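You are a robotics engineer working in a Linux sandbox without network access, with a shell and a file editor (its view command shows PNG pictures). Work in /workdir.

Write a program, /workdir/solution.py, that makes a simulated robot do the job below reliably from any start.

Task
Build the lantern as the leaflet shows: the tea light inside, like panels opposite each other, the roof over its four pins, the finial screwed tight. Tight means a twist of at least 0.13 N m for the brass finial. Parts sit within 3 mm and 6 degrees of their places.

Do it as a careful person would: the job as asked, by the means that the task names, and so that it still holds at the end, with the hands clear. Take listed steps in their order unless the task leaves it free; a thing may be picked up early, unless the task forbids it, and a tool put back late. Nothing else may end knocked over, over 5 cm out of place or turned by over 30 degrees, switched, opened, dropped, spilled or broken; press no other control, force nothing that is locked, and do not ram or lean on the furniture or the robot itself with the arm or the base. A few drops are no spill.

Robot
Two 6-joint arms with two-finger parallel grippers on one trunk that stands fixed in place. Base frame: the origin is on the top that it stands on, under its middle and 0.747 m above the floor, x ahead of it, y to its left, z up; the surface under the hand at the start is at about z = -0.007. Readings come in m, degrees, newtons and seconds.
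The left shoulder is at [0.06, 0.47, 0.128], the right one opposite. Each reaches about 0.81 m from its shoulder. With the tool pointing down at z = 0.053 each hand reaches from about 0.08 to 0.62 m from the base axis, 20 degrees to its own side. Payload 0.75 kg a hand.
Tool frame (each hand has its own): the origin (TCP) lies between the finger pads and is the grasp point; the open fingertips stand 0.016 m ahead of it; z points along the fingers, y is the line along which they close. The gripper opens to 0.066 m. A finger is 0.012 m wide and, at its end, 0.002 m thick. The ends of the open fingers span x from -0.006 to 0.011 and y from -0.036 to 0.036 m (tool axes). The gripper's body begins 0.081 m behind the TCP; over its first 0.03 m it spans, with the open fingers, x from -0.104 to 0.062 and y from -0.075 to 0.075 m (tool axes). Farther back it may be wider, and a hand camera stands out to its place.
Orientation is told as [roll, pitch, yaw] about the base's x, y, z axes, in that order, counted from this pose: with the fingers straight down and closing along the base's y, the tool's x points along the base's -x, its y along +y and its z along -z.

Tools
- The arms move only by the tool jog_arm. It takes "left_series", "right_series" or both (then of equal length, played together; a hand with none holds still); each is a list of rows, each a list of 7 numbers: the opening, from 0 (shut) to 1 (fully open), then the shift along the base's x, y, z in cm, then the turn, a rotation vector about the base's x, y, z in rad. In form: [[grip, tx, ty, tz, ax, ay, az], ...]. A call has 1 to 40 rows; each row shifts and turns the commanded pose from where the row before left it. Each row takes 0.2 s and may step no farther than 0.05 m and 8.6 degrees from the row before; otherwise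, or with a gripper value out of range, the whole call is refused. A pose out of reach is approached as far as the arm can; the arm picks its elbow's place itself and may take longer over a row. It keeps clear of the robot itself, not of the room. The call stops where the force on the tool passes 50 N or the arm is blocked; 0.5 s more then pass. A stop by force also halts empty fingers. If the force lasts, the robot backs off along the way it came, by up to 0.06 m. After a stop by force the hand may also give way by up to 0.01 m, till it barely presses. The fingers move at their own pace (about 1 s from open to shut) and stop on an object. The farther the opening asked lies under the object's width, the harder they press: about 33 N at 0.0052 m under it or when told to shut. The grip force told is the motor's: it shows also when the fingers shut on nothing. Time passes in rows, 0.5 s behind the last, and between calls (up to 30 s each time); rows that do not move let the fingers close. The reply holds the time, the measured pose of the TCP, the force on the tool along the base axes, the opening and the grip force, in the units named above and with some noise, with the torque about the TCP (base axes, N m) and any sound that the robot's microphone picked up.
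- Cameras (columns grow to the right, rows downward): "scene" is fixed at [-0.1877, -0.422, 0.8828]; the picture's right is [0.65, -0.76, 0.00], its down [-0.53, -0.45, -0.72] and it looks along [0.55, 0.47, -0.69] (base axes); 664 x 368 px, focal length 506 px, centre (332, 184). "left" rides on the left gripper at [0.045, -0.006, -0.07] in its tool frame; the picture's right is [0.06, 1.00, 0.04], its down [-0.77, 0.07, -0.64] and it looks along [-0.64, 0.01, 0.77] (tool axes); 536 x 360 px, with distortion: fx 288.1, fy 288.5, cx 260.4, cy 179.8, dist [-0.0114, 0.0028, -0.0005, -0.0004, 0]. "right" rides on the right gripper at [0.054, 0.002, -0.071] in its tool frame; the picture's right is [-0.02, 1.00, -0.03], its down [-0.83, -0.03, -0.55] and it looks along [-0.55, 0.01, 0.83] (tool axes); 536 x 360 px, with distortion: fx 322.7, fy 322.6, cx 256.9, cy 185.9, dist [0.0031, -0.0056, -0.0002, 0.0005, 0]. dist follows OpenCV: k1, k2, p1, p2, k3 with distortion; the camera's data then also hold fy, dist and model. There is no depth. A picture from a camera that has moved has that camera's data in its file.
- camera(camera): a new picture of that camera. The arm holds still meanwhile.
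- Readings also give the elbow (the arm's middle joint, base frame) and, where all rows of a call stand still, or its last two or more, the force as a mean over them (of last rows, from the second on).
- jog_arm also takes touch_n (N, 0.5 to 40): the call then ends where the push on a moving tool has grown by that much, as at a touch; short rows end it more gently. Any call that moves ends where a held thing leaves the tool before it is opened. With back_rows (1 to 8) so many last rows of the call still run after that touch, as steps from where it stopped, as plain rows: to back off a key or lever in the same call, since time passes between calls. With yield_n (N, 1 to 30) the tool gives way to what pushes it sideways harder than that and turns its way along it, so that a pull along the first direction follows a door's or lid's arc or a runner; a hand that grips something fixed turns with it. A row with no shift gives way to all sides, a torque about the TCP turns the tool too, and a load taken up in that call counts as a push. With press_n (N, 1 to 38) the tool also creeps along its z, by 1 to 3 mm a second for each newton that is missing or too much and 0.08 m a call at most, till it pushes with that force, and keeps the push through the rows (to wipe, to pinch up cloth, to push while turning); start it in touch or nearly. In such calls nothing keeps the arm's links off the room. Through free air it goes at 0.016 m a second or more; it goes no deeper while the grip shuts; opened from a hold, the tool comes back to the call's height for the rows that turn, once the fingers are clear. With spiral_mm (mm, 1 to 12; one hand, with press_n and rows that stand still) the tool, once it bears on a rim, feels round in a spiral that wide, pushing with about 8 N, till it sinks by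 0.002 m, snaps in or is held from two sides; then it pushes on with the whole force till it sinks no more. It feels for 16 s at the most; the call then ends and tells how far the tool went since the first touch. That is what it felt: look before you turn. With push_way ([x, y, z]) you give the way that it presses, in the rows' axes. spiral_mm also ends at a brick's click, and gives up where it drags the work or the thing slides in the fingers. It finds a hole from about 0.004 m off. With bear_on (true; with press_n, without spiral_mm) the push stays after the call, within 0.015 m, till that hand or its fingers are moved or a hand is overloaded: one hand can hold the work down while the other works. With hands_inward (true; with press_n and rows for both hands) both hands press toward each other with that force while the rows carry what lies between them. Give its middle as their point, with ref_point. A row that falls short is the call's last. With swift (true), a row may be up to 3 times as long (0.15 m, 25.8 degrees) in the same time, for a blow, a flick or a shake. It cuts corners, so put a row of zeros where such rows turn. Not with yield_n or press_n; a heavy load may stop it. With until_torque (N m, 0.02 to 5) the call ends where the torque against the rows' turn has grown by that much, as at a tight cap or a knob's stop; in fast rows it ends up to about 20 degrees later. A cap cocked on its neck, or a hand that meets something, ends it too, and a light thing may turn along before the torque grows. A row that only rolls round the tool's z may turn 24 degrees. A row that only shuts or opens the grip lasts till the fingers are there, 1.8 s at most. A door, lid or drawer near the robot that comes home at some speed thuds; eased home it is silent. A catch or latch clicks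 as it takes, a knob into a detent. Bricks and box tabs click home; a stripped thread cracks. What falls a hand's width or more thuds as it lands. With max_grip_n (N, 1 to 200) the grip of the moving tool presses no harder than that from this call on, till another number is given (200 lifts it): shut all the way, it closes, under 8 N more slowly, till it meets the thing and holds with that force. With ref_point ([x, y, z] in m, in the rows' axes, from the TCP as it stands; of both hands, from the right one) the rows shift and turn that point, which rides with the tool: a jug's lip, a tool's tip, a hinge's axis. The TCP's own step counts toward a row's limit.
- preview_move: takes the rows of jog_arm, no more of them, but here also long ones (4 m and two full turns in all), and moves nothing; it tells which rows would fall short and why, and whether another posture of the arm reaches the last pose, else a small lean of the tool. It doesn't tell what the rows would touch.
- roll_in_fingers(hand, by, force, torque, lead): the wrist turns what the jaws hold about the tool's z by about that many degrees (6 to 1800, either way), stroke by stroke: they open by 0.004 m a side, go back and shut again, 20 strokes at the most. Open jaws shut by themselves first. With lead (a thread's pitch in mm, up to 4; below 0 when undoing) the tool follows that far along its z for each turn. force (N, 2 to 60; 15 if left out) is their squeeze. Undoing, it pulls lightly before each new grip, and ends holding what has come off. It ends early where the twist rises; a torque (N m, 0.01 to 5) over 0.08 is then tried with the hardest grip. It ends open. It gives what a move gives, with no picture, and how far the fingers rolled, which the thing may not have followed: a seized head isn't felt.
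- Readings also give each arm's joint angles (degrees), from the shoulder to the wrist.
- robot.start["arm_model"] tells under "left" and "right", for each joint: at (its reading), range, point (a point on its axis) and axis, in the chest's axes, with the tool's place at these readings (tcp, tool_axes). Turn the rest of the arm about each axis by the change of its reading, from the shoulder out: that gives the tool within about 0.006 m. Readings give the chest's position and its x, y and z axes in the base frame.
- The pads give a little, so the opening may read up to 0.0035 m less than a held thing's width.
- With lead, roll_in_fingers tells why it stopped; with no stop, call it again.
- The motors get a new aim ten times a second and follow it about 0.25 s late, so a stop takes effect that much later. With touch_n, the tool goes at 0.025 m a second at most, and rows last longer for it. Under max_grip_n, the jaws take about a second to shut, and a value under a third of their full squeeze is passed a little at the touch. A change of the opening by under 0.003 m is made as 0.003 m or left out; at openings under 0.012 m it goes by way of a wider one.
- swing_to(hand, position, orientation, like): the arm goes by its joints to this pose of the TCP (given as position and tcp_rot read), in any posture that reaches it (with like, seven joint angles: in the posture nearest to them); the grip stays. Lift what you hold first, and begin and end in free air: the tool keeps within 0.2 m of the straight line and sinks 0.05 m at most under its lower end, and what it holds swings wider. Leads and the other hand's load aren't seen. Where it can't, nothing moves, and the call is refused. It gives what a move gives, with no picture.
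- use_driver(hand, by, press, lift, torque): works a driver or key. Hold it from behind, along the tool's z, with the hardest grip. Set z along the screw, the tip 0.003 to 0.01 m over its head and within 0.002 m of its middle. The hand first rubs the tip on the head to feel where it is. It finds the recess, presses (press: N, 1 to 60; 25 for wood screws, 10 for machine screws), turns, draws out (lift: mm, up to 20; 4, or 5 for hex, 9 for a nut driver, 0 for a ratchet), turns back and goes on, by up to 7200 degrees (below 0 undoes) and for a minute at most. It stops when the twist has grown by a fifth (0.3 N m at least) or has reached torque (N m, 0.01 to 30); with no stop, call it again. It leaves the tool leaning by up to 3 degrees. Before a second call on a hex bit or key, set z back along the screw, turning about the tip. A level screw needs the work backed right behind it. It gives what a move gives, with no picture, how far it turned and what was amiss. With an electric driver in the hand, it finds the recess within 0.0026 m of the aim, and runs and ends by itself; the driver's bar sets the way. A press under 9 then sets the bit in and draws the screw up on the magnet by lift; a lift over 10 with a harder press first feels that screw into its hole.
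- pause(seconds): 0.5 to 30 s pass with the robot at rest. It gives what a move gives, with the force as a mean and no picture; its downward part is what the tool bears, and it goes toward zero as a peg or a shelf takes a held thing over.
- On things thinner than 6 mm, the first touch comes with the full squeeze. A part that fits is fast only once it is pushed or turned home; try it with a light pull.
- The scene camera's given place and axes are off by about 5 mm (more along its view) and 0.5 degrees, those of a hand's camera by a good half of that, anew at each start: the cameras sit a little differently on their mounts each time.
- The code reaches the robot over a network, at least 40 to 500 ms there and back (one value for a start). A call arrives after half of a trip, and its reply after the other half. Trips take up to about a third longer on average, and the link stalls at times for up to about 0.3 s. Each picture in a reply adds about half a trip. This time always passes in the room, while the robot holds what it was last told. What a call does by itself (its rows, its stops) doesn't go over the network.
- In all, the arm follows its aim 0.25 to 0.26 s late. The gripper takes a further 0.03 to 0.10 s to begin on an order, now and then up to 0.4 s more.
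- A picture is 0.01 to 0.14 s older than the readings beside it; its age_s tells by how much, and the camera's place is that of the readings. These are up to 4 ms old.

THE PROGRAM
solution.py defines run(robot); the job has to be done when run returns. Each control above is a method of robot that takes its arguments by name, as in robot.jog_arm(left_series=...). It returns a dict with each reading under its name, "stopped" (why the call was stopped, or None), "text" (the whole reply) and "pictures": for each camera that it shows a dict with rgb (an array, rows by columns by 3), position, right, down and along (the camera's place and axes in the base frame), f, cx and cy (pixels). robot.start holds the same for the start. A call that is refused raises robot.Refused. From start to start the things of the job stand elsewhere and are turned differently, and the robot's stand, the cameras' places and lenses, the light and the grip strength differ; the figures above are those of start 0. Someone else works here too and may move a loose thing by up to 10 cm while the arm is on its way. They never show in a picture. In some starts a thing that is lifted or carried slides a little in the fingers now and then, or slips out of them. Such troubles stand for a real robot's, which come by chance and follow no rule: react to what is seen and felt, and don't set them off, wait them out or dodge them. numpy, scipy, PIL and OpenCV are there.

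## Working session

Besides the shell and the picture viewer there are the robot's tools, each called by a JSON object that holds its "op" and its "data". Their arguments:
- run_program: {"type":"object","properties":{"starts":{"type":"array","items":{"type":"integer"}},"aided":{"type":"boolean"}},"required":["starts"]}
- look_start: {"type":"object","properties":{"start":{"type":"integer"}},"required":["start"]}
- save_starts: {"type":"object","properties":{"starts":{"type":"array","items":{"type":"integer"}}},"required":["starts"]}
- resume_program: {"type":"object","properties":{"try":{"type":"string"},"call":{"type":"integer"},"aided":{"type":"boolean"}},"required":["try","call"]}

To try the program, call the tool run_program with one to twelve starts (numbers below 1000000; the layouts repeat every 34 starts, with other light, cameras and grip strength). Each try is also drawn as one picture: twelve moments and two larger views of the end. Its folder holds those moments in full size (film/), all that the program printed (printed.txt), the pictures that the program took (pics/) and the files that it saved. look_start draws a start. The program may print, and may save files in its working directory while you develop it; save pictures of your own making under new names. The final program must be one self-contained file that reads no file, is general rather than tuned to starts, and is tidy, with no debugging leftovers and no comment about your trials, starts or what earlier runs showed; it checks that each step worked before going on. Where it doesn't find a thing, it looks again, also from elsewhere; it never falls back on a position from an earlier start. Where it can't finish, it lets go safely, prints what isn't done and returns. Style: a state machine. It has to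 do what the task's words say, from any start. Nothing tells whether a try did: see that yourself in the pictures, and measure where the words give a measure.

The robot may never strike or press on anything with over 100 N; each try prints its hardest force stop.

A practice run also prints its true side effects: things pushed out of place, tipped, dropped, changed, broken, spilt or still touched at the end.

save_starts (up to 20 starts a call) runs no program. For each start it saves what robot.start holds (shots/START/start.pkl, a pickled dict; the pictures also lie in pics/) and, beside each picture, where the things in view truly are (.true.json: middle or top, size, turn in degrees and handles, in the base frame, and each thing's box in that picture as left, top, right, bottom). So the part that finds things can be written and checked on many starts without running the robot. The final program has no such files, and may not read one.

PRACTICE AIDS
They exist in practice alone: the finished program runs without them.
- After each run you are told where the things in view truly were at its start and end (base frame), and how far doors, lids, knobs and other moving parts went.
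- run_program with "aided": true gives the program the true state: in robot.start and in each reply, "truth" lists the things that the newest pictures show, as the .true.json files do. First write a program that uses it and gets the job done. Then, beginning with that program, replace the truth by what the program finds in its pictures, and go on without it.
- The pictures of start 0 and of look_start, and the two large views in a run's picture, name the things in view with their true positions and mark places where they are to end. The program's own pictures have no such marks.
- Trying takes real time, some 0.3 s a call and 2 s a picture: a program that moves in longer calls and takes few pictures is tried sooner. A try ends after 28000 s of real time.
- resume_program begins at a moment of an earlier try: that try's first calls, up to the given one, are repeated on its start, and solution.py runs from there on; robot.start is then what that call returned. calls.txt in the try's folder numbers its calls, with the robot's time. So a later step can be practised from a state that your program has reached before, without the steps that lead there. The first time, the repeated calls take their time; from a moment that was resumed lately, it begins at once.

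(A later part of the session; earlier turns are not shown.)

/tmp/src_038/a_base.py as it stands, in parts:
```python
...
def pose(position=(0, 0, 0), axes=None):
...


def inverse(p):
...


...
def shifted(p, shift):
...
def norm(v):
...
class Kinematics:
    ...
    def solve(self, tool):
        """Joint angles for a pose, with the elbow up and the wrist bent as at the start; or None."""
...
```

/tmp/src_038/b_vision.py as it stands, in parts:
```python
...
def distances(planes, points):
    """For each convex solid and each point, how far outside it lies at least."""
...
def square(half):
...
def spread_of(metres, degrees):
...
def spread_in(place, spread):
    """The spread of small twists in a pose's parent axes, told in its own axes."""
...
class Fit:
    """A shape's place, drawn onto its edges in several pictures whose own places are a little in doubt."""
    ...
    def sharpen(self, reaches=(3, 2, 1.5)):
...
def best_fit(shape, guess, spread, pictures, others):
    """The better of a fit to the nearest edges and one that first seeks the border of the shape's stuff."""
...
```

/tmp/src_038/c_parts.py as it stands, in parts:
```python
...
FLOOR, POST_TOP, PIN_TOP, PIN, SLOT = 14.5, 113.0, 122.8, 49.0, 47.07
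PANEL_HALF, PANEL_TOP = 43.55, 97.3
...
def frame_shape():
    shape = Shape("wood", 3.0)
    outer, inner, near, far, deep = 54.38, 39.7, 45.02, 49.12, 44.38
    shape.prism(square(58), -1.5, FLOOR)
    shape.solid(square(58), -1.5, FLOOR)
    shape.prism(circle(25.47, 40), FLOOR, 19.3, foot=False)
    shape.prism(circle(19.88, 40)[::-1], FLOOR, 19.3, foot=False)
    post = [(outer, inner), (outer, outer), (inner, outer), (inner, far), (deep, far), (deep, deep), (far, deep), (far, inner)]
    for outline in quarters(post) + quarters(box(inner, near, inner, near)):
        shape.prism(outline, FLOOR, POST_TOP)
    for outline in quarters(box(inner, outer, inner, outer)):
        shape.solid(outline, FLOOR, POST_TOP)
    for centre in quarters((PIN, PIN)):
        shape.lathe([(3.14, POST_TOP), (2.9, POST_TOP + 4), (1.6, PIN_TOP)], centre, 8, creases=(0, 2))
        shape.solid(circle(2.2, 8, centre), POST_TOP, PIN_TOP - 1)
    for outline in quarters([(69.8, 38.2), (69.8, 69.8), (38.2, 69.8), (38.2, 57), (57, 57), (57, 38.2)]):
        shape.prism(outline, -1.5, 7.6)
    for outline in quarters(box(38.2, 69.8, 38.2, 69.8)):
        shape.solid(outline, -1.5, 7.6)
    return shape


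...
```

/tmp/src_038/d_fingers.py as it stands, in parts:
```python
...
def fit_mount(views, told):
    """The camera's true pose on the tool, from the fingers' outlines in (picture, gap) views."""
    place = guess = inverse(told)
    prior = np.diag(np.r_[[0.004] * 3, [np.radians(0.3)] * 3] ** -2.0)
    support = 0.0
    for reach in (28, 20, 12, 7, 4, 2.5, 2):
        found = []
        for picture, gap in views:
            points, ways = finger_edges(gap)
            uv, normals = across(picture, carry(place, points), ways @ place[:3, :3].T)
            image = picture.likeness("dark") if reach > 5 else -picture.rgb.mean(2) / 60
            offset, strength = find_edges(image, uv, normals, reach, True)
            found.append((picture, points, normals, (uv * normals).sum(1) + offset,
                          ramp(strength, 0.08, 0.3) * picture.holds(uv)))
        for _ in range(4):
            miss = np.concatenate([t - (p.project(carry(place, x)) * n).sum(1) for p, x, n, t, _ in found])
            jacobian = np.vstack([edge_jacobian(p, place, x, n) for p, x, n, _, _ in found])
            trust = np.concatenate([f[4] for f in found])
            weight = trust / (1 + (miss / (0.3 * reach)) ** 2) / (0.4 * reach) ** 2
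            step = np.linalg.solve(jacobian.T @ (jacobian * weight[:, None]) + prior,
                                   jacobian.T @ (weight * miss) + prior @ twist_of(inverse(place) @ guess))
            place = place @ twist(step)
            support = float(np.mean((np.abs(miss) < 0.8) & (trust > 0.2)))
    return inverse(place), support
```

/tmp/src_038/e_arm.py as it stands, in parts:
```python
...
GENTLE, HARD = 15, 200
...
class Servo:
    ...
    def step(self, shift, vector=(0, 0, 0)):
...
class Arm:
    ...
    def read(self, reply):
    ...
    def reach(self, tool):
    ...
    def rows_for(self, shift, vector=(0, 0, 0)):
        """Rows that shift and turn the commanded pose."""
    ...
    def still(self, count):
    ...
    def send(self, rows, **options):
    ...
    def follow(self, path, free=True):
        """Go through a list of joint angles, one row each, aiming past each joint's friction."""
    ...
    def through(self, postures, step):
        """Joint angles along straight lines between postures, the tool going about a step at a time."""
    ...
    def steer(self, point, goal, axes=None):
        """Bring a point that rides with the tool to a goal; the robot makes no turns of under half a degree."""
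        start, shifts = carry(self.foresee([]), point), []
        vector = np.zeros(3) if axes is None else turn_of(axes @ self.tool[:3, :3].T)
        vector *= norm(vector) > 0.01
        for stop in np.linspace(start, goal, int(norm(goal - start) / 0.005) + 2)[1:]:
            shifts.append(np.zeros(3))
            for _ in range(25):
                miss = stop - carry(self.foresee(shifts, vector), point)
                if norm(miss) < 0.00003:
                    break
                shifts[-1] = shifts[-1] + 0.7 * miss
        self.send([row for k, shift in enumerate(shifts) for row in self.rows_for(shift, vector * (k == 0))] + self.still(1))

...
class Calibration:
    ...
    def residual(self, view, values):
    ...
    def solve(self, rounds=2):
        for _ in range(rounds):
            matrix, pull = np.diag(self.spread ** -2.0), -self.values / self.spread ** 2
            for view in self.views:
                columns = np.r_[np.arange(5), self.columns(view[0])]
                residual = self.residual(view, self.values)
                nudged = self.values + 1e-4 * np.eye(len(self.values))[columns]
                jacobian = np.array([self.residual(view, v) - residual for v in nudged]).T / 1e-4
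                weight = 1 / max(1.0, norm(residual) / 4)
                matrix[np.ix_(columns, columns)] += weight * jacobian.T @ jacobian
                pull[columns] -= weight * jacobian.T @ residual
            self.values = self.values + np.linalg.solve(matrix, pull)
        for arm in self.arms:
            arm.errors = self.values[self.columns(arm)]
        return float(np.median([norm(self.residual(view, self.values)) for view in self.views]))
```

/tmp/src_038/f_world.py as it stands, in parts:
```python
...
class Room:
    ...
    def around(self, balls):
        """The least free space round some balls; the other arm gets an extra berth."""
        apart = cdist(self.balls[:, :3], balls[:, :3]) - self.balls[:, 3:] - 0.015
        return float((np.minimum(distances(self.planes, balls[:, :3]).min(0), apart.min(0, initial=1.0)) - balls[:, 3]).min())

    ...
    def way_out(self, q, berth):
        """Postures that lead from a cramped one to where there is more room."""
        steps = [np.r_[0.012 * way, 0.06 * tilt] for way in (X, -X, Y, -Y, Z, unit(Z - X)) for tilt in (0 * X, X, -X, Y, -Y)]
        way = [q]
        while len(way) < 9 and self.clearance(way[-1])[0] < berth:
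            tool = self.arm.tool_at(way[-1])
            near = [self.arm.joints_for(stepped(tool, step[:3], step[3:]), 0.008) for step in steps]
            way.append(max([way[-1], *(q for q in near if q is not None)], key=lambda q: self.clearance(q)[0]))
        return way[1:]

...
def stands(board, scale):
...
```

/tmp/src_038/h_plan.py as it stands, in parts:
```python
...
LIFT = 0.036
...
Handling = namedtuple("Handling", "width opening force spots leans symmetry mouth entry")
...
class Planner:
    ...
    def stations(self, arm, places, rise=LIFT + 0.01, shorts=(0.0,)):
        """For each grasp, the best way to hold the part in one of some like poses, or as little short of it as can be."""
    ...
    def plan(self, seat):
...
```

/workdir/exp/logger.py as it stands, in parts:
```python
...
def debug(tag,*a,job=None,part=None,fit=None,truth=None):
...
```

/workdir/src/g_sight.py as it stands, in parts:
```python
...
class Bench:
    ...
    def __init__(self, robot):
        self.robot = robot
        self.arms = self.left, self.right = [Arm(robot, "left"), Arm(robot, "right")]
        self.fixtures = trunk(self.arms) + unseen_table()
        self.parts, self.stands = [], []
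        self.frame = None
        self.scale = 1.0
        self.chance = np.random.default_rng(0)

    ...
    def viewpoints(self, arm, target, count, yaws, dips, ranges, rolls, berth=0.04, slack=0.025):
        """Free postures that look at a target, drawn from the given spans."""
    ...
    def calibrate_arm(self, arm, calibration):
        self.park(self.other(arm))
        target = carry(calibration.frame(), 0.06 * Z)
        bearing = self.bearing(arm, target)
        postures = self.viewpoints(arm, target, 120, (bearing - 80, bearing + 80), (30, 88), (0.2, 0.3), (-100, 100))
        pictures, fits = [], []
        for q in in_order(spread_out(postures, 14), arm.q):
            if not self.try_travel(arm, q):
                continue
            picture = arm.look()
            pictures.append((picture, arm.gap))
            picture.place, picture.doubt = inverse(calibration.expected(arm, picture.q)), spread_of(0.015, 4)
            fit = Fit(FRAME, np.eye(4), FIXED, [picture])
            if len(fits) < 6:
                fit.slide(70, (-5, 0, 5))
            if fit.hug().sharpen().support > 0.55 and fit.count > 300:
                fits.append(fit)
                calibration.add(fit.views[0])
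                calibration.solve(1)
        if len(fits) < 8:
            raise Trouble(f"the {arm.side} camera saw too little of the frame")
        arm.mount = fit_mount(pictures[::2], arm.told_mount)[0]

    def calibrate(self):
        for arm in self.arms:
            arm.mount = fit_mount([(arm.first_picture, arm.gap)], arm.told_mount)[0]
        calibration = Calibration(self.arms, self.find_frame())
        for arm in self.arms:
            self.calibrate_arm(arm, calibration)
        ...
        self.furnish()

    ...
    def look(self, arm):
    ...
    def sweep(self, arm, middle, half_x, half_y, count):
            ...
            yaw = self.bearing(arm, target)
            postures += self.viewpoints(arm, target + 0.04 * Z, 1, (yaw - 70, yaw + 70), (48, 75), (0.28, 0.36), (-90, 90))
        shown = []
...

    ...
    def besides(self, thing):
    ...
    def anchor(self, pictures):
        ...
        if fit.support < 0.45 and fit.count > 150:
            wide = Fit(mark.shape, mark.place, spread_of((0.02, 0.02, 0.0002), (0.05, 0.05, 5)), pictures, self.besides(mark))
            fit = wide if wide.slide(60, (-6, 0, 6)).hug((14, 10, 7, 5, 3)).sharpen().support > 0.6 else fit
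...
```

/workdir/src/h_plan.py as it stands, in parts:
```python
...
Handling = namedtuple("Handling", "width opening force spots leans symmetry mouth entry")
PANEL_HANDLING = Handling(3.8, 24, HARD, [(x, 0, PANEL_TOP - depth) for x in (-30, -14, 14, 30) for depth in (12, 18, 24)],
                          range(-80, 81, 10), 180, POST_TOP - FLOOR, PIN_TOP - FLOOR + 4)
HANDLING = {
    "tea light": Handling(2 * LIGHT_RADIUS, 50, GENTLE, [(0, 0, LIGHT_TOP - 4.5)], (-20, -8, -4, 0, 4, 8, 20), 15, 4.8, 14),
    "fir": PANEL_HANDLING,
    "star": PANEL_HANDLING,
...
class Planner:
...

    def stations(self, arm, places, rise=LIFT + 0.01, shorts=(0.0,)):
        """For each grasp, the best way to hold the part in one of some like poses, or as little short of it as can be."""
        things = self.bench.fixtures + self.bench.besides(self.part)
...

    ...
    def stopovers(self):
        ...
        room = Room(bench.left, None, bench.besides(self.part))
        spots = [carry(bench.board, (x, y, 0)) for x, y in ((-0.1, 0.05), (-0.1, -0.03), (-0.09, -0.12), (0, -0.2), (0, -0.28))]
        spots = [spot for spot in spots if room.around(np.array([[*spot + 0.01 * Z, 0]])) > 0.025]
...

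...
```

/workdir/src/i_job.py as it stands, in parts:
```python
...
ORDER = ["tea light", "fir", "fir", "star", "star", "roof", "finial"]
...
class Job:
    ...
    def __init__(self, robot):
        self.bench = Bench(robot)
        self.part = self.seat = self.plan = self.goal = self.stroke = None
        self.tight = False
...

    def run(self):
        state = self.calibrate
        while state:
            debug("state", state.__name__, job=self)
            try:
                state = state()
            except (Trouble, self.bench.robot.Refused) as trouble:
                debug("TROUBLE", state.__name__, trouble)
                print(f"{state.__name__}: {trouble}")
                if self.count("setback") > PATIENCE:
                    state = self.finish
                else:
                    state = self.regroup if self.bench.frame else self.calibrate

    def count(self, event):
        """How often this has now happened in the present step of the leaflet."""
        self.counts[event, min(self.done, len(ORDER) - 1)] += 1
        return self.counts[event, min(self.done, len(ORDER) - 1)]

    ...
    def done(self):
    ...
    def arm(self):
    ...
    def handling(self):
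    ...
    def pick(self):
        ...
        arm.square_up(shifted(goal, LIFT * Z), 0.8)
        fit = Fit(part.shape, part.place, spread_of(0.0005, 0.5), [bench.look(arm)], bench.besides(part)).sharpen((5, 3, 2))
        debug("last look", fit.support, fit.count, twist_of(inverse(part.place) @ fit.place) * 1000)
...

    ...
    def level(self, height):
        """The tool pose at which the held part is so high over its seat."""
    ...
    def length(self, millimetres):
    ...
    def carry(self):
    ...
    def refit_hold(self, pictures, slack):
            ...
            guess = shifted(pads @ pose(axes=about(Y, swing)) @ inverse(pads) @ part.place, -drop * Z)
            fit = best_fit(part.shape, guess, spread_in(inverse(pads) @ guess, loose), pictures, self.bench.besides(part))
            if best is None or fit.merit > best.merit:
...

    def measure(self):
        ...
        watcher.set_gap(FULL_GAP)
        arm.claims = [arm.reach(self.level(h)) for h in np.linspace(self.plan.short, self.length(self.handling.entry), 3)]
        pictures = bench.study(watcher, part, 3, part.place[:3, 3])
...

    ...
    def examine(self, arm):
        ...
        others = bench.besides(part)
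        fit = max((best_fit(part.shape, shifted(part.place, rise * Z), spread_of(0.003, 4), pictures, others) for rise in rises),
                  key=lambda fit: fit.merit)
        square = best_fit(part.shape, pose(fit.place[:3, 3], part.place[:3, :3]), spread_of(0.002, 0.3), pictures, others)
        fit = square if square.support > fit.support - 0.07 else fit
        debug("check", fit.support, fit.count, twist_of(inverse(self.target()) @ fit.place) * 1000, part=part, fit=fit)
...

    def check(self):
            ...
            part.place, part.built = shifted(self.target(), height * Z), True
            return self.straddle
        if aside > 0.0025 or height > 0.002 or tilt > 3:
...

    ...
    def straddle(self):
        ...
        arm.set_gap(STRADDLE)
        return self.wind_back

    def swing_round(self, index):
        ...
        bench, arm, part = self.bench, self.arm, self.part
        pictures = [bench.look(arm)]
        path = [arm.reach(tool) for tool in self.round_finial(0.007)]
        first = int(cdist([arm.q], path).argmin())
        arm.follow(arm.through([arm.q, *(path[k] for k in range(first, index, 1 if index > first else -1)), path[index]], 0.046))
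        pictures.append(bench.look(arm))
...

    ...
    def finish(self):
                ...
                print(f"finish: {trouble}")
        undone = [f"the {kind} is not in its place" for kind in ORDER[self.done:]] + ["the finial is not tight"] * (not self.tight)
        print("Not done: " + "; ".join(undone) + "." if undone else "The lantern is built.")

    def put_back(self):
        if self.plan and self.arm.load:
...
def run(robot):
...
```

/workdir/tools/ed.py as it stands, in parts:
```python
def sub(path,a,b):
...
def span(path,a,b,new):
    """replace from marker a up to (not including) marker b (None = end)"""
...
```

```bash
cd /workdir && grep -n "def matches\|def find(" src/g_sight.py && grep -n "bench.matches\|bench.find(" src/i_job.py && grep -n "count=8" src/f2_search.py && grep -n "LIMIT\|PATIENCE\|self.residual = " src/*.py; cat tools/resume.py; cat tools/brief.py
```

```text
167:    def matches(self, kind, pictures, area, others):
175:    def find(self, kind, pictures):
74:                bench.find(kind, pictures)
96:            near = bench.matches(part.kind, pictures, part.middle + grid(0.04, 0.04), bench.besides(part))
33:def likely_places(shape, stance, pictures, covers, ground, count=8):
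src/g_sight.py:125:        self.residual = calibration.solve(3)
src/i_job.py:4:PATIENCE = 8
src/i_job.py:29:                if self.count("setback") > PATIENCE:
"""resume.py run call [extra.py ...]: dev build that restores the job at the state that began after that call"""
import pickle,sys,base64,subprocess,glob
L=pickle.load(open(f'/workdir/runs/{sys.argv[1]}/log.pkl','rb')); c=0; snap=None
for n,k,r in L:
    c+=n not in('note','start')
    if n=='note' and k['tag']=='resumed': c=k['call']
    if n=='note' and 'snap' in k and c==int(sys.argv[2]) and snap is None: snap=k['snap']
print(snap['state'])
first={k:v for k,v in L[0][2].items() if k not in('truth','text','pictures')}
first['pictures']={s:{k:v for k,v in L[0][2]['pictures'][s].items()} for s in('left','right')}
blob=base64.b64encode(pickle.dumps((snap,first,int(sys.argv[2])))).decode()
open('/tmp/_resume.py','w').write(f'''
import pickle,base64
_snap,_first,_call=pickle.loads(base64.b64decode("{blob}"))
def _restore(job):
    B,S=job.bench,_snap
    B.board,B.scale=S['board'],S['scale']; B.furnish()
    B.frame.place=S['parts'][0][1]
    for k,p,b in S['parts'][1:]:
        B.parts.append(Thing(k,B.shapes[k],p)); B.parts[-1].built=b
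    B.fixtures=trunk(B.arms)+furniture(B.board,B.scale)
    job.part=None if S['part'] is None else B.parts[S['part']]; job.seat=S['seat']
    job.plan=S['plan'] and Plan(*S['plan'])._replace(arm=getattr(B,S['plan'][1]))
    for a,d in zip(B.arms,S['arms']):
        a.__dict__.update(d); a.servo.__dict__.update(d.get('sv') or {{k:d[k] for k in('command','aim','lead')}}); a.load=job.part if d['load'] else None; a.read(B.robot.now)
    B.robot.note('calib',errors=[x.errors for x in B.arms],mounts=[x.mount for x in B.arms],board=B.board,scale=B.scale); B.noted=1
    return getattr(job,globals().get('FIRST',S['state']))
def run(robot):
    for p in _first['pictures'].values(): p['rgb']=cv2.imdecode(p.pop('png'),1)
    robot.now,robot.start=robot.start,_first; robot.log[0]=('start',{{}},robot._slim(_first)); robot.note('resumed',call=_call); robot.base=_call
    if 'left_position' not in robot.now: robot.now=robot.pause(seconds=0.5)
    Job.calibrate=_restore
    Job(robot).run()
''')
subprocess.run(['python3','tools/build.py',*sorted(glob.glob('src/*.py')),*sys.argv[3:],'/tmp/_resume.py','exp/logger.py'],cwd='/workdir')
"""brief.py RUNIDX...: one block per try with the noteworthy events"""
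import sys,glob,re
for idx in sys.argv[1:]:
  for d in sorted(glob.glob(f'/workdir/runs/{idx}*'),key=lambda d:int(d.split('start')[-1])):
    try: L=open(d+'/debug.txt').read().splitlines()
    except FileNotFoundError: continue
    ev=[];call=0;kind='';pecks={};grips=[];last=''
    for l in L:
        w=l.split(); nums=[float(x) for x in re.findall(r'-?\d+\.?\d*',l)]
        if w[0]=='state':
            call=int(w[-3]); kind=' '.join(w[2:-4]); t=w[-1]
            if w[1]=='back_off': pecks[kind]=pecks.get(kind,0)+1
            if w[1] in('regrip','put_down','press') or (w[1]=='inspect' and last=='check'): ev.append(f'{w[1]}:{kind}@{call}')
            last=w[1]
        elif w[0]=='TROUBLE': ev.append(f'!{w[1]}@{call}:'+' '.join(w[2:]).replace('the ','')[:70])
        elif w[0]=='slid' and abs(nums[0])+abs(nums[2])+abs(nums[4])>9: ev.append(f'slid:{kind}@{call}({nums[0]:.0f},{nums[2]:.0f},{nums[4]:.0f}d)')
        elif w[0]=='grip': grips.append(nums[2])
        elif w[0]=='strokes': ev.append('S'+w[2])
        elif w[0]=='sunk' and w[1]=='False' and nums[0]>3: ev.append(f'stuck:{kind}@{call}:{nums[0]:.0f}')
        elif w[0]=='Traceback': ev.append('CRASH '+L[-1])
    n=int(d.split('start')[-1])
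    print(f'{n}(L{n%34}) c{call} t{t} pecks',''.join(f'{k[:3]}{v} ' for k,v in pecks.items()),f'grips {len(grips)} {min(grips,default=0):.0f}..{max(grips,default=0):.0f} |',' '.join(ev[:9]))
```

```bash
cd /workdir && python3 - <<'E'
exec(open('tools/ed.py').read())
J='src/i_job.py'
sub('src/g_sight.py',"        self.residual = calibration.solve(3)\n","        calibration.solve(3)\n")
sub('src/e_arm.py',"        return float(np.median([norm(self.residual(view, self.values)) for view in self.views]))\n","")
sub('src/g_sight.py',"        self.frame = None\n","        self.board = self.frame = self.shapes = None\n")
sub('src/g_sight.py',"fit_mount(pictures[::2], arm.told_mount)[0]","fit_mount(pictures[::2], arm.told_mount)")
sub('src/g_sight.py',"arm.gap)], arm.told_mount)[0]","arm.gap)], arm.told_mount)")
sub('src/d_fingers.py',"    support = 0.0\n","")
sub('src/d_fingers.py',"            support = float(np.mean((np.abs(miss) < 0.8) & (trust > 0.2)))\n    return inverse(place), support","    return inverse(place)")
sub(J,"PATIENCE = 8\n","MAX_SETBACKS, MAX_STATES = 8, 500\n")
sub(J,"self.goal = self.stroke = None","self.goal = self.seen = self.stroke = None")
span(J,"    def run(self):","    def count(self",'''    def run(self):
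        state = self.calibrate
        while state:
            debug("state", state.__name__, job=self)
            try:
                state = state()
            except (Trouble, self.bench.robot.Refused) as trouble:
                debug("TROUBLE", state.__name__, trouble)
                print(f"{state.__name__}: {trouble}")
                if self.count("setback") > MAX_SETBACKS:
                    state = self.finish
                else:
                    state = self.regroup if self.bench.frame else self.calibrate
            if state and self.count("state") > MAX_STATES:
                state = self.finish

''')
DOC={
"calibrate":"Look at the frame from many sides, to learn where it stands and how the arms err.",
"survey":"Find all loose parts from high above the table.",
"choose":"Take on the leaflet's next step.",
"inspect":"Look at the part from close by, and plan how to take it to its seat.",
"pick":"Bring the open fingers round the part, if it is still there.",
"lift":"Shut the fingers and, if they hold the part, lift it.",
"put_down":"Leave the part at a stopover, where it can be taken in a better grasp.",
"carry":"Take the part to above its seat.",
"measure":"See with the other hand's camera how the part sits in the fingers and where the lantern stands.",
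"line_up":"Hold the part square, just clear of the lantern.",
"enter":"Try the first few millimetres of the way in.",
"back_off":"The part met a rim: line it up anew.",
"sink":"Lower the part by one step, under the other hand's eye.",
"release":"Open the fingers and draw them off.",
"check":"See that the part sits in its place; if not, it is taken up again.",
"straddle":"Choose the longest stroke that the nearer arm can make, and put its fingers round the finial.",
"wind_back":"Take the open fingers back to where a stroke begins.",
"screw":"Turn the finial by one stroke with a gentle grip, or till it gets stiff.",
"tighten":"Turn on in small steps with a hard grip, till the twist is well over what counts as tight.",
"verify":"See that the tight finial is down on the roof.",
"finish":"Put down what is still held, take both hands clear and tell what is not done.",
}
for k,v in DOC.items(): sub(J,f"    def {k}(self):\n",f'    def {k}(self):\n        """{v}"""\n')
s=open('src/a_base.py').read()
open('src/a_base.py','w').write('''"""Builds the lantern in the leaflet's order: tea light, fir panels, star panels, roof, finial.

Things are found by fitting their edges in the hand cameras' pictures. While one hand puts a part in, the other watches.
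The state machine is the class Job at the end of this file.
"""

'''+s)
E
python3 tools/final.py && python3 - <<'E'
import ast,re,collections
src=open('/workdir/final.py').read(); tree=ast.parse(src)
words=collections.Counter(re.findall(r'[A-Za-z_]\w*',src))
for n in ast.walk(tree):
    if isinstance(n,(ast.FunctionDef,ast.ClassDef)) and words[n.name]<2 and n.name!='__init__': print('unused def',n.name)
    if isinstance(n,ast.FunctionDef):
        st={x.id for x in ast.walk(n) if isinstance(x,ast.Name) and isinstance(x.ctx,ast.Store)}|{a.arg for a in n.args.args}
        ld={x.id for x in ast.walk(n) if isinstance(x,ast.Name) and isinstance(x.ctx,ast.Load)}
        if st-ld-{'_','self'}: print('unused local',n.name,st-ld-{'_','self'})
for n in tree.body:
    if isinstance(n,ast.Assign):
        for x in ast.walk(n):
            if isinstance(x,ast.Name) and isinstance(x.ctx,ast.Store) and words[x.id]<2: print('unused const',x.id)
st={x.attr for x in ast.walk(tree) if isinstance(x,ast.Attribute) and isinstance(x.ctx,ast.Store)}
ld={x.attr for x in ast.walk(tree) if isinstance(x,ast.Attribute) and isinstance(x.ctx,ast.Load)}
print('unused attrs',st-ld)
print('long lines',[(i+1,len(l)) for i,l in enumerate(src.splitlines()) if len(l)>120])
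E
python3 tools/build.py src/*.py exp/logger.py
```

```text
2220 lines
unused attrs set()
long lines [(642, 127), (1029, 125), (1249, 126), (1269, 125), (1509, 123), (1581, 126), (1602, 123), (1605, 124), (1660, 122), (1689, 128), (1839, 124), (1934, 122), (1948, 122), (2052, 129), (2054, 122), (2101, 129), (2209, 131)]
```

```bash
cd /workdir && python3 - <<'E'
exec(open('tools/ed.py').read())
J='src/i_job.py'
sub('src/c_parts.py',"(inner, far), (deep, far), (deep, deep), (far, deep), (far, inner)]","(inner, far),\n            (deep, far), (deep, deep), (far, deep), (far, inner)]")
sub('src/e_arm.py',"        self.send([row for k, shift in enumerate(shifts) for row in self.rows_for(shift, vector * (k == 0))] + self.still(1))","        rows = [row for k, shift in enumerate(shifts) for row in self.rows_for(shift, vector * (k == 0))]\n        self.send(rows + self.still(1))")
sub('src/f_world.py',"        return float((np.minimum(distances(self.planes, balls[:, :3]).min(0), apart.min(0, initial=1.0)) - balls[:, 3]).min())","        free = np.minimum(distances(self.planes, balls[:, :3]).min(0), apart.min(0, initial=1.0))\n        return float((free - balls[:, 3]).min())")
sub('src/f_world.py',"0.06 * tilt] for way in","0.06 * tilt]\n                 for way in")
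sub('src/g_sight.py',"""            postures += self.viewpoints(arm, target + 0.04 * Z, 1, (yaw - 70, yaw + 70), (48, 75), (0.28, 0.36), (-90, 90))""","""            spans = (yaw - 70, yaw + 70), (48, 75), (0.28, 0.36), (-90, 90)
            postures += self.viewpoints(arm, target + 0.04 * Z, 1, *spans)""")
sub('src/g_sight.py',"""            wide = Fit(mark.shape, mark.place, spread_of((0.02, 0.02, 0.0002), (0.05, 0.05, 5)), pictures, self.besides(mark))""","""            spread = spread_of((0.02, 0.02, 0.0002), (0.05, 0.05, 5))
            wide = Fit(mark.shape, mark.place, spread, pictures, self.besides(mark))""")
sub('src/h_plan.py',"""PANEL_HANDLING = Handling(3.8, 24, HARD, [(x, 0, PANEL_TOP - depth) for x in (-30, -14, 14, 30) for depth in (12, 18, 24)],
                          range(-80, 81, 10), 180, POST_TOP - FLOOR, PIN_TOP - FLOOR + 4)""","""PANEL_SPOTS = [(x, 0, PANEL_TOP - depth) for x in (-30, -14, 14, 30) for depth in (12, 18, 24)]
PANEL_HANDLING = Handling(3.8, 24, HARD, PANEL_SPOTS, range(-80, 81, 10), 180, POST_TOP - FLOOR, PIN_TOP - FLOOR + 4)""")
sub('src/h_plan.py',"(-20, -8, -4, 0, 4, 8, 20), 15, 4.8, 14),","(-20, -8, -4, 0, 4, 8, 20), 15,\n                          4.8, 14),")
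sub('src/h_plan.py',"    def stations(self, arm, places, rise=LIFT + 0.01, shorts=(0.0,)):\n        \"\"\"For each grasp, the best way to hold the part in one of some like poses, or as little short of it as can be.\"\"\"","    def stations(self, arm, places, rise=LIFT + 0.01, shorts=(0.0,)):\n        \"\"\"For each grasp, the best way to hold the part in one of some like poses, or a little short of it.\"\"\"")
sub('src/h_plan.py',"        spots = [carry(bench.board, (x, y, 0)) for x, y in ((-0.1, 0.05), (-0.1, -0.03), (-0.09, -0.12), (0, -0.2), (0, -0.28))]","        spots = carry(bench.board, [(-0.1, 0.05, 0), (-0.1, -0.03, 0), (-0.09, -0.12, 0), (0, -0.2, 0), (0, -0.28, 0)])")
sub(J,"        fit = Fit(part.shape, part.place, spread_of(0.0005, 0.5), [bench.look(arm)], bench.besides(part)).sharpen((5, 3, 2))","        pictures = [bench.look(arm)]\n        fit = Fit(part.shape, part.place, spread_of(0.0005, 0.5), pictures, bench.besides(part)).sharpen((5, 3, 2))")
sub(J,"            fit = best_fit(part.shape, guess, spread_in(inverse(pads) @ guess, loose), pictures, self.bench.besides(part))","            spread = spread_in(inverse(pads) @ guess, loose)\n            fit = best_fit(part.shape, guess, spread, pictures, self.bench.besides(part))")
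sub(J,"        arm.claims = [arm.reach(self.level(h)) for h in np.linspace(self.plan.short, self.length(self.handling.entry), 3)]","        heights = np.linspace(self.plan.short, self.length(self.handling.entry), 3)\n        arm.claims = [arm.reach(self.level(height)) for height in heights]")
sub(J,"""        fit = max((best_fit(part.shape, shifted(part.place, rise * Z), spread_of(0.003, 4), pictures, others) for rise in rises),
                  key=lambda fit: fit.merit)""","""        fit = max((best_fit(part.shape, shifted(part.place, rise * Z), spread_of(0.003, 4), pictures, others)
                   for rise in rises), key=lambda fit: fit.merit)""")
sub(J,"        square = best_fit(part.shape, pose(fit.place[:3, 3], part.place[:3, :3]), spread_of(0.002, 0.3), pictures, others)\n        fit = square if square.support > fit.support - 0.07 else fit","        guess = pose(fit.place[:3, 3], part.place[:3, :3])\n        upright = best_fit(part.shape, guess, spread_of(0.002, 0.3), pictures, others)\n        fit = upright if upright.support > fit.support - 0.07 else fit")
sub(J,"        arm.follow(arm.through([arm.q, *(path[k] for k in range(first, index, 1 if index > first else -1)), path[index]], 0.046))","        between = [path[k] for k in range(first, index, 1 if index > first else -1)]\n        arm.follow(arm.through([arm.q, *between, path[index]], 0.046))")
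sub(J,"""        undone = [f"the {kind} is not in its place" for kind in ORDER[self.done:]] + ["the finial is not tight"] * (not self.tight)
""","""        undone = [f"the {kind} is not in its place" for kind in ORDER[self.done:]]
        if not self.tight:
            undone.append("the finial is not tight")
""")
E
python3 tools/final.py && awk 'length>120' final.py; python3 tools/build.py src/*.py exp/logger.py; python3 -c "import solution"
```

```text
2234 lines
```

{"op": "run_program", "data": {"starts": [42,246,309,317,318,320,321,322,323,324,325,326], "aided": true}}

```text
start 42: the simulator could not run this start; take another

start 246: the simulator could not run this start; take another

start 309: the program ran to its end; ended at 1393 s after 682 calls; force stops 0; side effects: none; picture: runs/039_start309/film.png
truly, at the start (base frame, m): battery tea light middle [0.265, -0.081, 0.017], turned 128.0 degrees; fir panel middle [0.298, 0.327, 0.047], turned 98.0 degrees; fir panel middle [0.406, 0.338, 0.047], turned 92.0 degrees; star panel middle [0.399, 0.203, 0.047], turned 91.0 degrees; star panel middle [0.286, 0.203, 0.047], turned 92.0 degrees; lantern roof middle [0.383, -0.205, 0.02], turned -12.0 degrees; brass finial middle [0.272, -0.233, 0.012], turned 128.0 degrees; lantern frame middle [0.346, 0.036, 0.06], turned -88.0 degrees; lantern board middle [0.346, 0.036, 0.0], turned -88.0 degrees; lantern leaflet middle [0.613, 0.057, 0.123], turned -90.0 degrees; beeswax candle middle [0.477, -0.435, 0.045], turned -101.0 degrees
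truly, at the end (base frame, m): fir panel middle [0.302, 0.031, 0.062], turned 92.0 degrees; star panel middle [0.35, -0.013, 0.062], turned -178.0 degrees; lantern roof middle [0.348, 0.033, 0.132], turned -89.0 degrees; brass finial middle [0.348, 0.033, 0.161], turned -66.0 degrees; brass candle cup middle [0.325, -0.464, 0.015], turned -66.0 degrees; beeswax candle middle [0.409, -0.497, 0.045], turned -95.0 degrees; beeswax candle middle [0.477, -0.435, 0.045], turned -101.0 degrees; brass candle cup middle [0.385, -0.547, 0.015], turned -51.0 degrees; beeswax candle middle [0.479, -0.489, 0.045], turned -105.0 degrees; beeswax candle middle [0.48, -0.618, 0.045], turned -87.0 degrees; advent ring middle [0.38, -0.765, 0.014], turned -86.0 degrees; advent board middle [0.381, -0.761, 0.004], turned -88.0 degrees
The lantern is built.

start 317: the program ran to its end; ended at 1436 s after 688 calls; force stops 0; side effects: none; picture: runs/039_start317/film.png
truly, at the start (base frame, m): battery tea light middle [0.362, -0.125, 0.019], turned -4.0 degrees; fir panel middle [0.397, 0.361, 0.048], turned 86.0 degrees; fir panel middle [0.397, 0.247, 0.048], turned 100.0 degrees; star panel middle [0.313, 0.366, 0.048], turned 93.0 degrees; star panel middle [0.279, 0.243, 0.048], turned 102.0 degrees; lantern roof middle [0.481, -0.204, 0.022], turned 44.0 degrees; brass finial middle [0.193, -0.062, 0.006], turned 47.0 degrees; lantern frame middle [0.357, 0.081, 0.06], turned -89.0 degrees; lantern board middle [0.357, 0.081, 0.003], turned -89.0 degrees; lantern leaflet middle [0.616, 0.12, 0.126], turned -86.0 degrees; beeswax candle middle [0.34, -0.397, 0.011], turned -79.0 degrees
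truly, at the end (base frame, m): fir panel middle [0.313, 0.079, 0.062], turned 91.0 degrees; star panel middle [0.358, 0.035, 0.062], turned 1.0 degrees; lantern roof middle [0.357, 0.08, 0.129], turned -180.0 degrees; brass finial middle [0.357, 0.08, 0.157], turned 90.0 degrees; brass candle cup middle [0.26, -0.443, 0.019], turned -89.0 degrees; brass candle cup middle [0.303, -0.461, 0.019], turned -70.0 degrees; beeswax candle middle [0.34, -0.397, 0.011], turned -79.0 degrees; brass candle cup middle [0.256, -0.535, 0.019], turned -86.0 degrees; brass candle cup middle [0.335, -0.529, 0.022], turned -89.0 degrees; beeswax candle middle [0.378, -0.451, 0.011], turned -78.0 degrees; beeswax candle middle [0.396, -0.516, 0.011], turned -79.0 degrees; beeswax candle middle [0.402, -0.553, 0.02], turned -83.0 degrees; advent ring middle [0.368, -0.719, 0.017], turned -86.0 degrees; advent board middle [0.373, -0.717, 0.005], turned -88.0 degrees; lantern frame middle [0.357, 0.08, 0.06], turned -89.0 degrees; lantern board middle [0.357, 0.08, 0.003], turned -89.0 degrees
sink: the tea light sticks
The lantern is built.

start 318: the program ran to its end; ended at 1450 s after 655 calls; force stops 0; side effects: none; picture: runs/039_start318/film.png
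truly, at the start (base frame, m): battery tea light middle [0.344, -0.231, 0.019], turned -171.0 degrees; fir panel middle [0.393, 0.363, 0.049], turned 87.0 degrees; fir panel middle [0.427, 0.249, 0.049], turned 95.0 degrees; star panel middle [0.291, 0.366, 0.049], turned 95.0 degrees; star panel middle [0.32, 0.233, 0.049], turned 91.0 degrees; lantern roof middle [0.473, -0.217, 0.022], turned -85.0 degrees; brass finial middle [0.232, -0.083, 0.005], turned -110.0 degrees; lantern frame middle [0.371, 0.076, 0.062], turned -85.0 degrees; lantern board middle [0.371, 0.076, 0.003], turned -85.0 degrees; lantern leaflet middle [0.629, 0.121, 0.125], turned -83.0 degrees; beeswax candle middle [0.453, -0.364, 0.045], turned -76.0 degrees; brass candle cup middle [0.321, -0.398, 0.017], turned -124.0 degrees
truly, at the end (base frame, m): battery tea light middle [0.371, 0.074, 0.034], turned -94.0 degrees; fir panel middle [0.326, 0.071, 0.064], turned 95.0 degrees; star panel middle [0.375, 0.029, 0.064], turned -175.0 degrees; lantern roof middle [0.371, 0.075, 0.133], turned 4.0 degrees; brass finial middle [0.371, 0.075, 0.162], turned 57.0 degrees; brass candle cup middle [0.321, -0.398, 0.017], turned -124.0 degrees; brass candle cup middle [0.316, -0.545, 0.017], turned -55.0 degrees; beeswax candle middle [0.453, -0.364, 0.045], turned -76.0 degrees; brass candle cup middle [0.452, -0.418, 0.017], turned -130.0 degrees; brass candle cup middle [0.441, -0.548, 0.017], turned -78.0 degrees; beeswax candle middle [0.535, -0.381, 0.045], turned -141.0 degrees; beeswax candle middle [0.52, -0.533, 0.045], turned -80.0 degrees; beeswax candle middle [0.547, -0.536, 0.045], turned -135.0 degrees; lantern frame middle [0.371, 0.075, 0.062], turned -85.0 degrees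; advent ring middle [0.462, -0.716, 0.015], turned -85.0 degrees; lantern board middle [0.371, 0.075, 0.003], turned -85.0 degrees
The lantern is built.

start 320: the program ran to its end; ended at 1301 s after 641 calls; force stops 0; side effects: none; picture: runs/039_start320/film.png
truly, at the start (base frame, m): battery tea light middle [0.308, -0.041, 0.026], turned 110.0 degrees; fir panel middle [0.259, 0.375, 0.056], turned 87.0 degrees; fir panel middle [0.406, 0.244, 0.056], turned 96.0 degrees; star panel middle [0.294, 0.238, 0.056], turned -86.0 degrees; star panel middle [0.393, 0.382, 0.056], turned -79.0 degrees; lantern roof middle [0.435, -0.223, 0.029], turned 8.0 degrees; brass finial middle [0.244, 0.014, 0.021], turned 144.0 degrees; beeswax candle middle [0.478, -0.445, 0.05], turned -97.0 degrees; brass candle cup middle [0.369, -0.458, 0.023], turned -85.0 degrees; brass candle cup middle [0.397, -0.513, 0.023], turned -132.0 degrees; beeswax candle middle [0.474, -0.393, 0.05], turned -96.0 degrees; beeswax candle middle [0.486, -0.547, 0.05], turned -66.0 degrees; beeswax candle middle [0.52, -0.52, 0.05], turned -103.0 degrees; brass candle cup middle [0.351, -0.557, 0.023], turned -79.0 degrees; advent ring middle [0.417, -0.723, 0.021], turned -85.0 degrees; advent board middle [0.421, -0.724, 0.012], turned -86.0 degrees
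truly, at the end (base frame, m): fir panel middle [0.312, 0.068, 0.072], turned 93.0 degrees; fir panel middle [0.406, 0.073, 0.072], turned -87.0 degrees; star panel middle [0.362, 0.024, 0.072], turned 3.0 degrees; lantern roof middle [0.359, 0.071, 0.142], turned -177.0 degrees; brass finial middle [0.359, 0.071, 0.172], turned 101.0 degrees; brass candle cup middle [0.3, -0.464, 0.023], turned -85.0 degrees; brass candle cup middle [0.369, -0.458, 0.023], turned -85.0 degrees; brass candle cup middle [0.397, -0.513, 0.023], turned -132.0 degrees; brass candle cup middle [0.351, -0.557, 0.023], turned -79.0 degrees; beeswax candle middle [0.474, -0.393, 0.05], turned -96.0 degrees; beeswax candle middle [0.478, -0.445, 0.05], turned -97.0 degrees; beeswax candle middle [0.486, -0.547, 0.05], turned -66.0 degrees; beeswax candle middle [0.52, -0.52, 0.05], turned -103.0 degrees; advent ring middle [0.417, -0.723, 0.021], turned -85.0 degrees; advent board middle [0.421, -0.724, 0.012], turned -86.0 degrees; lantern frame middle [0.359, 0.071, 0.069], turned -87.0 degrees
The lantern is built.

start 321: the program ran to its end; ended at 1688 s after 813 calls; force stops 0; side effects: none; picture: runs/039_start321/film.png
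truly, at the start (base frame, m): battery tea light middle [0.334, -0.317, 0.022], turned -2.0 degrees; fir panel middle [0.415, 0.286, 0.053], turned 94.0 degrees; fir panel middle [0.399, 0.146, 0.053], turned 101.0 degrees; star panel middle [0.265, 0.274, 0.053], turned 90.0 degrees; star panel middle [0.296, 0.145, 0.053], turned 94.0 degrees; lantern roof middle [0.507, -0.311, 0.025], turned -108.0 degrees; brass finial middle [0.242, -0.109, 0.017], turned -87.0 degrees; lantern frame middle [0.361, -0.025, 0.066], turned -86.0 degrees; lantern board middle [0.361, -0.025, 0.006], turned -86.0 degrees; lantern leaflet middle [0.63, 0.09, 0.128], turned -85.0 degrees; beeswax candle middle [0.396, -0.493, 0.047], turned -102.0 degrees; beeswax candle middle [0.418, -0.538, 0.047], turned -76.0 degrees
truly, at the end (base frame, m): battery tea light middle [0.361, -0.024, 0.038], turned 29.0 degrees; fir panel middle [0.314, -0.027, 0.069], turned 93.0 degrees; star panel middle [0.359, 0.023, 0.069], turned -177.0 degrees; star panel middle [0.364, -0.072, 0.069], turned 3.0 degrees; lantern roof middle [0.362, -0.024, 0.14], turned -87.0 degrees; brass finial middle [0.362, -0.024, 0.17], turned 9.0 degrees; beeswax candle middle [0.396, -0.493, 0.047], turned -102.0 degrees; brass candle cup middle [0.306, -0.546, 0.021], turned -55.0 degrees; beeswax candle middle [0.418, -0.538, 0.047], turned -76.0 degrees; brass candle cup middle [0.391, -0.59, 0.021], turned -93.0 degrees; brass candle cup middle [0.324, -0.634, 0.021], turned -49.0 degrees; beeswax candle middle [0.503, -0.572, 0.047], turned -94.0 degrees; beeswax candle middle [0.467, -0.652, 0.047], turned -88.0 degrees; brass candle cup middle [0.271, -0.706, 0.021], turned -61.0 degrees
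The lantern is built.

start 322: the program ran to its end; ended at 1610 s after 763 calls; force stops 0; side effects: none; picture: runs/039_start322/film.png
truly, at the start (base frame, m): battery tea light middle [0.322, -0.305, 0.023], turned 68.0 degrees; fir panel middle [0.338, 0.268, 0.052], turned -96.0 degrees; fir panel middle [0.432, 0.142, 0.052], turned 83.0 degrees; star panel middle [0.471, 0.26, 0.052], turned -95.0 degrees; star panel middle [0.324, 0.144, 0.052], turned 84.0 degrees; lantern roof middle [0.449, -0.331, 0.026], turned -45.0 degrees; brass finial middle [0.264, -0.17, 0.019], turned 153.0 degrees; lantern frame middle [0.357, -0.023, 0.065], turned -96.0 degrees; lantern board middle [0.357, -0.023, 0.008], turned -96.0 degrees; lantern leaflet middle [0.638, 0.059, 0.13], turned -98.0 degrees; beeswax candle middle [0.423, -0.488, 0.05], turned -129.0 degrees; brass candle cup middle [0.339, -0.502, 0.023], turned -69.0 degrees; brass candle cup middle [0.2, -0.501, 0.023], turned -81.0 degrees; beeswax candle middle [0.391, -0.544, 0.05], turned -107.0 degrees
truly, at the end (base frame, m): battery tea light middle [0.358, -0.022, 0.038], turned 129.0 degrees; fir panel middle [0.314, -0.017, 0.067], turned 84.0 degrees; star panel middle [0.363, 0.022, 0.067], turned -6.0 degrees; star panel middle [0.354, -0.066, 0.067], turned -6.0 degrees; lantern roof middle [0.358, -0.022, 0.134], turned -6.0 degrees; brass finial middle [0.358, -0.022, 0.162], turned 123.0 degrees; brass candle cup middle [0.339, -0.502, 0.023], turned -69.0 degrees; brass candle cup middle [0.2, -0.501, 0.023], turned -81.0 degrees; beeswax candle middle [0.423, -0.488, 0.05], turned -129.0 degrees; beeswax candle middle [0.391, -0.544, 0.05], turned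 -107.0 degrees; brass candle cup middle [0.26, -0.595, 0.023], turned -131.0 degrees; beeswax candle middle [0.343, -0.627, 0.05], turned -115.0 degrees; beeswax candle middle [0.419, -0.644, 0.05], turned -129.0 degrees; brass candle cup middle [0.192, -0.658, 0.023], turned -117.0 degrees
The lantern is built.

start 323: the program ran to its end; ended at 1480 s after 658 calls; force stops 0; side effects: none; picture: runs/039_start323/film.png
truly, at the start (base frame, m): battery tea light middle [0.268, -0.166, 0.018], turned -145.0 degrees; fir panel middle [0.446, 0.317, 0.049], turned 100.0 degrees; fir panel middle [0.292, 0.205, 0.049], turned -91.0 degrees; star panel middle [0.294, 0.34, 0.049], turned 89.0 degrees; star panel middle [0.399, 0.211, 0.049], turned -85.0 degrees; lantern roof middle [0.354, -0.266, 0.021], turned 160.0 degrees; brass finial middle [0.258, -0.082, 0.013], turned -152.0 degrees; lantern frame middle [0.343, 0.029, 0.062], turned -91.0 degrees; lantern board middle [0.343, 0.029, 0.001], turned -91.0 degrees; lantern leaflet middle [0.608, 0.023, 0.123], turned -91.0 degrees; beeswax candle middle [0.379, -0.437, 0.044], turned -111.0 degrees; brass candle cup middle [0.288, -0.441, 0.014], turned -98.0 degrees
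truly, at the end (base frame, m): fir panel middle [0.295, 0.029, 0.065], turned 88.0 degrees; star panel middle [0.345, 0.076, 0.065], turned -2.0 degrees; lantern roof middle [0.343, 0.028, 0.137], turned -2.0 degrees; brass finial middle [0.343, 0.028, 0.168], turned 131.0 degrees; beeswax candle middle [0.379, -0.437, 0.044], turned -111.0 degrees; brass candle cup middle [0.288, -0.441, 0.014], turned -98.0 degrees; beeswax candle middle [0.381, -0.497, 0.044], turned -87.0 degrees; brass candle cup middle [0.215, -0.499, 0.014], turned -79.0 degrees; beeswax candle middle [0.389, -0.543, 0.044], turned -99.0 degrees; brass candle cup middle [0.207, -0.586, 0.014], turned -125.0 degrees; beeswax candle middle [0.414, -0.593, 0.044], turned -80.0 degrees; brass candle cup middle [0.269, -0.631, 0.014], turned -125.0 degrees; advent ring middle [0.327, -0.768, 0.013], turned -91.0 degrees; advent board middle [0.328, -0.772, 0.003], turned -91.0 degrees
The lantern is built.

start 324: the program ran to its end; ended at 1570 s after 763 calls; force stops 0; side effects: none; picture: runs/039_start324/film.png
truly, at the start (base frame, m): battery tea light middle [0.26, -0.163, 0.023], turned -107.0 degrees; fir panel middle [0.347, 0.304, 0.053], turned 97.0 degrees; star panel middle [0.218, 0.291, 0.053], turned 96.0 degrees; star panel middle [0.374, 0.18, 0.053], turned -84.0 degrees; lantern roof middle [0.342, -0.313, 0.026], turned -105.0 degrees; brass finial middle [0.215, -0.191, 0.018], turned -42.0 degrees; lantern frame middle [0.318, 0.0, 0.067], turned -84.0 degrees; lantern board middle [0.318, 0.0, 0.006], turned -84.0 degrees; lantern leaflet middle [0.584, 0.056, 0.128], turned -86.0 degrees; beeswax candle middle [0.449, -0.447, 0.049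], turned -95.0 degrees; brass candle cup middle [0.311, -0.484, 0.021], turned -128.0 degrees; beeswax candle middle [0.41, -0.507, 0.049], turned -15.0 degrees; brass candle cup middle [0.243, -0.497, 0.021], turned -70.0 degrees
truly, at the end (base frame, m): fir panel middle [0.276, -0.001, 0.069], turned 96.0 degrees; star panel middle [0.319, 0.051, 0.069], turned 6.0 degrees; star panel middle [0.328, -0.043, 0.069], turned 6.0 degrees; lantern roof middle [0.324, 0.004, 0.14], turned -175.0 degrees; brass finial middle [0.324, 0.004, 0.171], turned -70.0 degrees; brass candle cup middle [0.311, -0.484, 0.021], turned -128.0 degrees; brass candle cup middle [0.243, -0.497, 0.021], turned -70.0 degrees; beeswax candle middle [0.41, -0.507, 0.049], turned -15.0 degrees; beeswax candle middle [0.449, -0.447, 0.049], turned -95.0 degrees; brass candle cup middle [0.357, -0.591, 0.021], turned -79.0 degrees; beeswax candle middle [0.46, -0.554, 0.049], turned -71.0 degrees; brass candle cup middle [0.26, -0.627, 0.021], turned -79.0 degrees; beeswax candle middle [0.465, -0.608, 0.049], turned -72.0 degrees
The lantern is built.

start 325: the program ran to its end; ended at 1357 s after 636 calls; force stops 0; side effects: none; picture: runs/039_start325/film.png
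truly, at the start (base frame, m): battery tea light middle [0.264, -0.146, 0.023], turned -19.0 degrees; fir panel middle [0.385, 0.249, 0.053], turned 106.0 degrees; fir panel middle [0.389, 0.144, 0.053], turned 85.0 degrees; star panel middle [0.298, 0.27, 0.053], turned 97.0 degrees; star panel middle [0.297, 0.132, 0.053], turned 88.0 degrees; lantern roof middle [0.34, -0.322, 0.026], turned -93.0 degrees; brass finial middle [0.264, -0.197, 0.018], turned 18.0 degrees; lantern frame middle [0.335, -0.031, 0.066], turned -90.0 degrees; lantern board middle [0.335, -0.031, 0.007], turned -90.0 degrees; lantern leaflet middle [0.596, -0.037, 0.129], turned -91.0 degrees; beeswax candle middle [0.314, -0.499, 0.014], turned -109.0 degrees
truly, at the end (base frame, m): battery tea light middle [0.335, -0.031, 0.038], turned 38.0 degrees; fir panel middle [0.289, -0.03, 0.068], turned -91.0 degrees; fir panel middle [0.381, -0.031, 0.068], turned 89.0 degrees; star panel middle [0.335, -0.077, 0.068], turned -1.0 degrees; lantern roof middle [0.335, -0.031, 0.137], turned -1.0 degrees; brass finial middle [0.335, -0.031, 0.167], turned 115.0 degrees; beeswax candle middle [0.314, -0.499, 0.014], turned -109.0 degrees; brass candle cup middle [0.219, -0.556, 0.02], turned -88.0 degrees; brass candle cup middle [0.27, -0.568, 0.02], turned -72.0 degrees; beeswax candle middle [0.332, -0.574, 0.014], turned -67.0 degrees; beeswax candle middle [0.359, -0.62, 0.022], turned -55.0 degrees; brass candle cup middle [0.301, -0.64, 0.02], turned -94.0 degrees; beeswax candle middle [0.364, -0.669, 0.023], turned -60.0 degrees; brass candle cup middle [0.238, -0.689, 0.02], turned -108.0 degrees
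The lantern is built.

start 326: the program ran to its end; ended at 2133 s after 794 calls; force stops 0; side effects: none; picture: runs/039_start326/film.png
truly, at the start (base frame, m): battery tea light middle [0.329, -0.177, 0.027], turned -30.0 degrees; fir panel middle [0.445, 0.328, 0.057], turned 91.0 degrees; fir panel middle [0.447, 0.196, 0.057], turned 91.0 degrees; star panel middle [0.336, 0.33, 0.057], turned 91.0 degrees; star panel middle [0.32, 0.193, 0.057], turned 91.0 degrees; lantern roof middle [0.47, -0.297, 0.03], turned -10.0 degrees; brass finial middle [0.287, 0.049, 0.022], turned -67.0 degrees; lantern frame middle [0.377, 0.022, 0.071], turned -89.0 degrees; lantern board middle [0.377, 0.022, 0.01], turned -89.0 degrees; lantern leaflet middle [0.64, 0.009, 0.133], turned -89.0 degrees; beeswax candle middle [0.473, -0.448, 0.051], turned -99.0 degrees
truly, at the end (base frame, m): battery tea light middle [0.378, 0.022, 0.043], turned -20.0 degrees; fir panel middle [0.331, 0.022, 0.073], turned 91.0 degrees; fir panel middle [0.425, 0.023, 0.073], turned 91.0 degrees; star panel middle [0.378, 0.069, 0.073], turned 1.0 degrees; star panel middle [0.379, -0.025, 0.073], turned 1.0 degrees; lantern roof middle [0.378, 0.022, 0.144], turned 91.0 degrees; brass finial middle [0.295, 0.066, 0.022], turned 1.0 degrees; brass candle cup middle [0.295, -0.511, 0.023], turned -87.0 degrees; brass candle cup middle [0.364, -0.507, 0.023], turned -87.0 degrees; beeswax candle middle [0.473, -0.448, 0.051], turned -99.0 degrees; beeswax candle middle [0.474, -0.5, 0.051], turned -99.0 degrees; brass candle cup middle [0.337, -0.643, 0.023], turned -63.0 degrees; brass candle cup middle [0.411, -0.607, 0.023], turned -132.0 degrees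; beeswax candle middle [0.521, -0.524, 0.051], turned -81.0 degrees; beeswax candle middle [0.477, -0.602, 0.051], turned -68.0 degrees
inspect: no grasp takes the finial to its place
inspect: no grasp takes the finial to its place
inspect: no grasp takes the finial to its place
inspect: no grasp takes the finial to its place
inspect: no grasp takes the finial to its place
inspect: no grasp takes the finial to its place
inspect: no grasp takes the finial to its place
inspect: no grasp takes the finial to its place
inspect: no grasp takes the finial to its place
Not done: the finial is not in its place; the finial is not tight.
```

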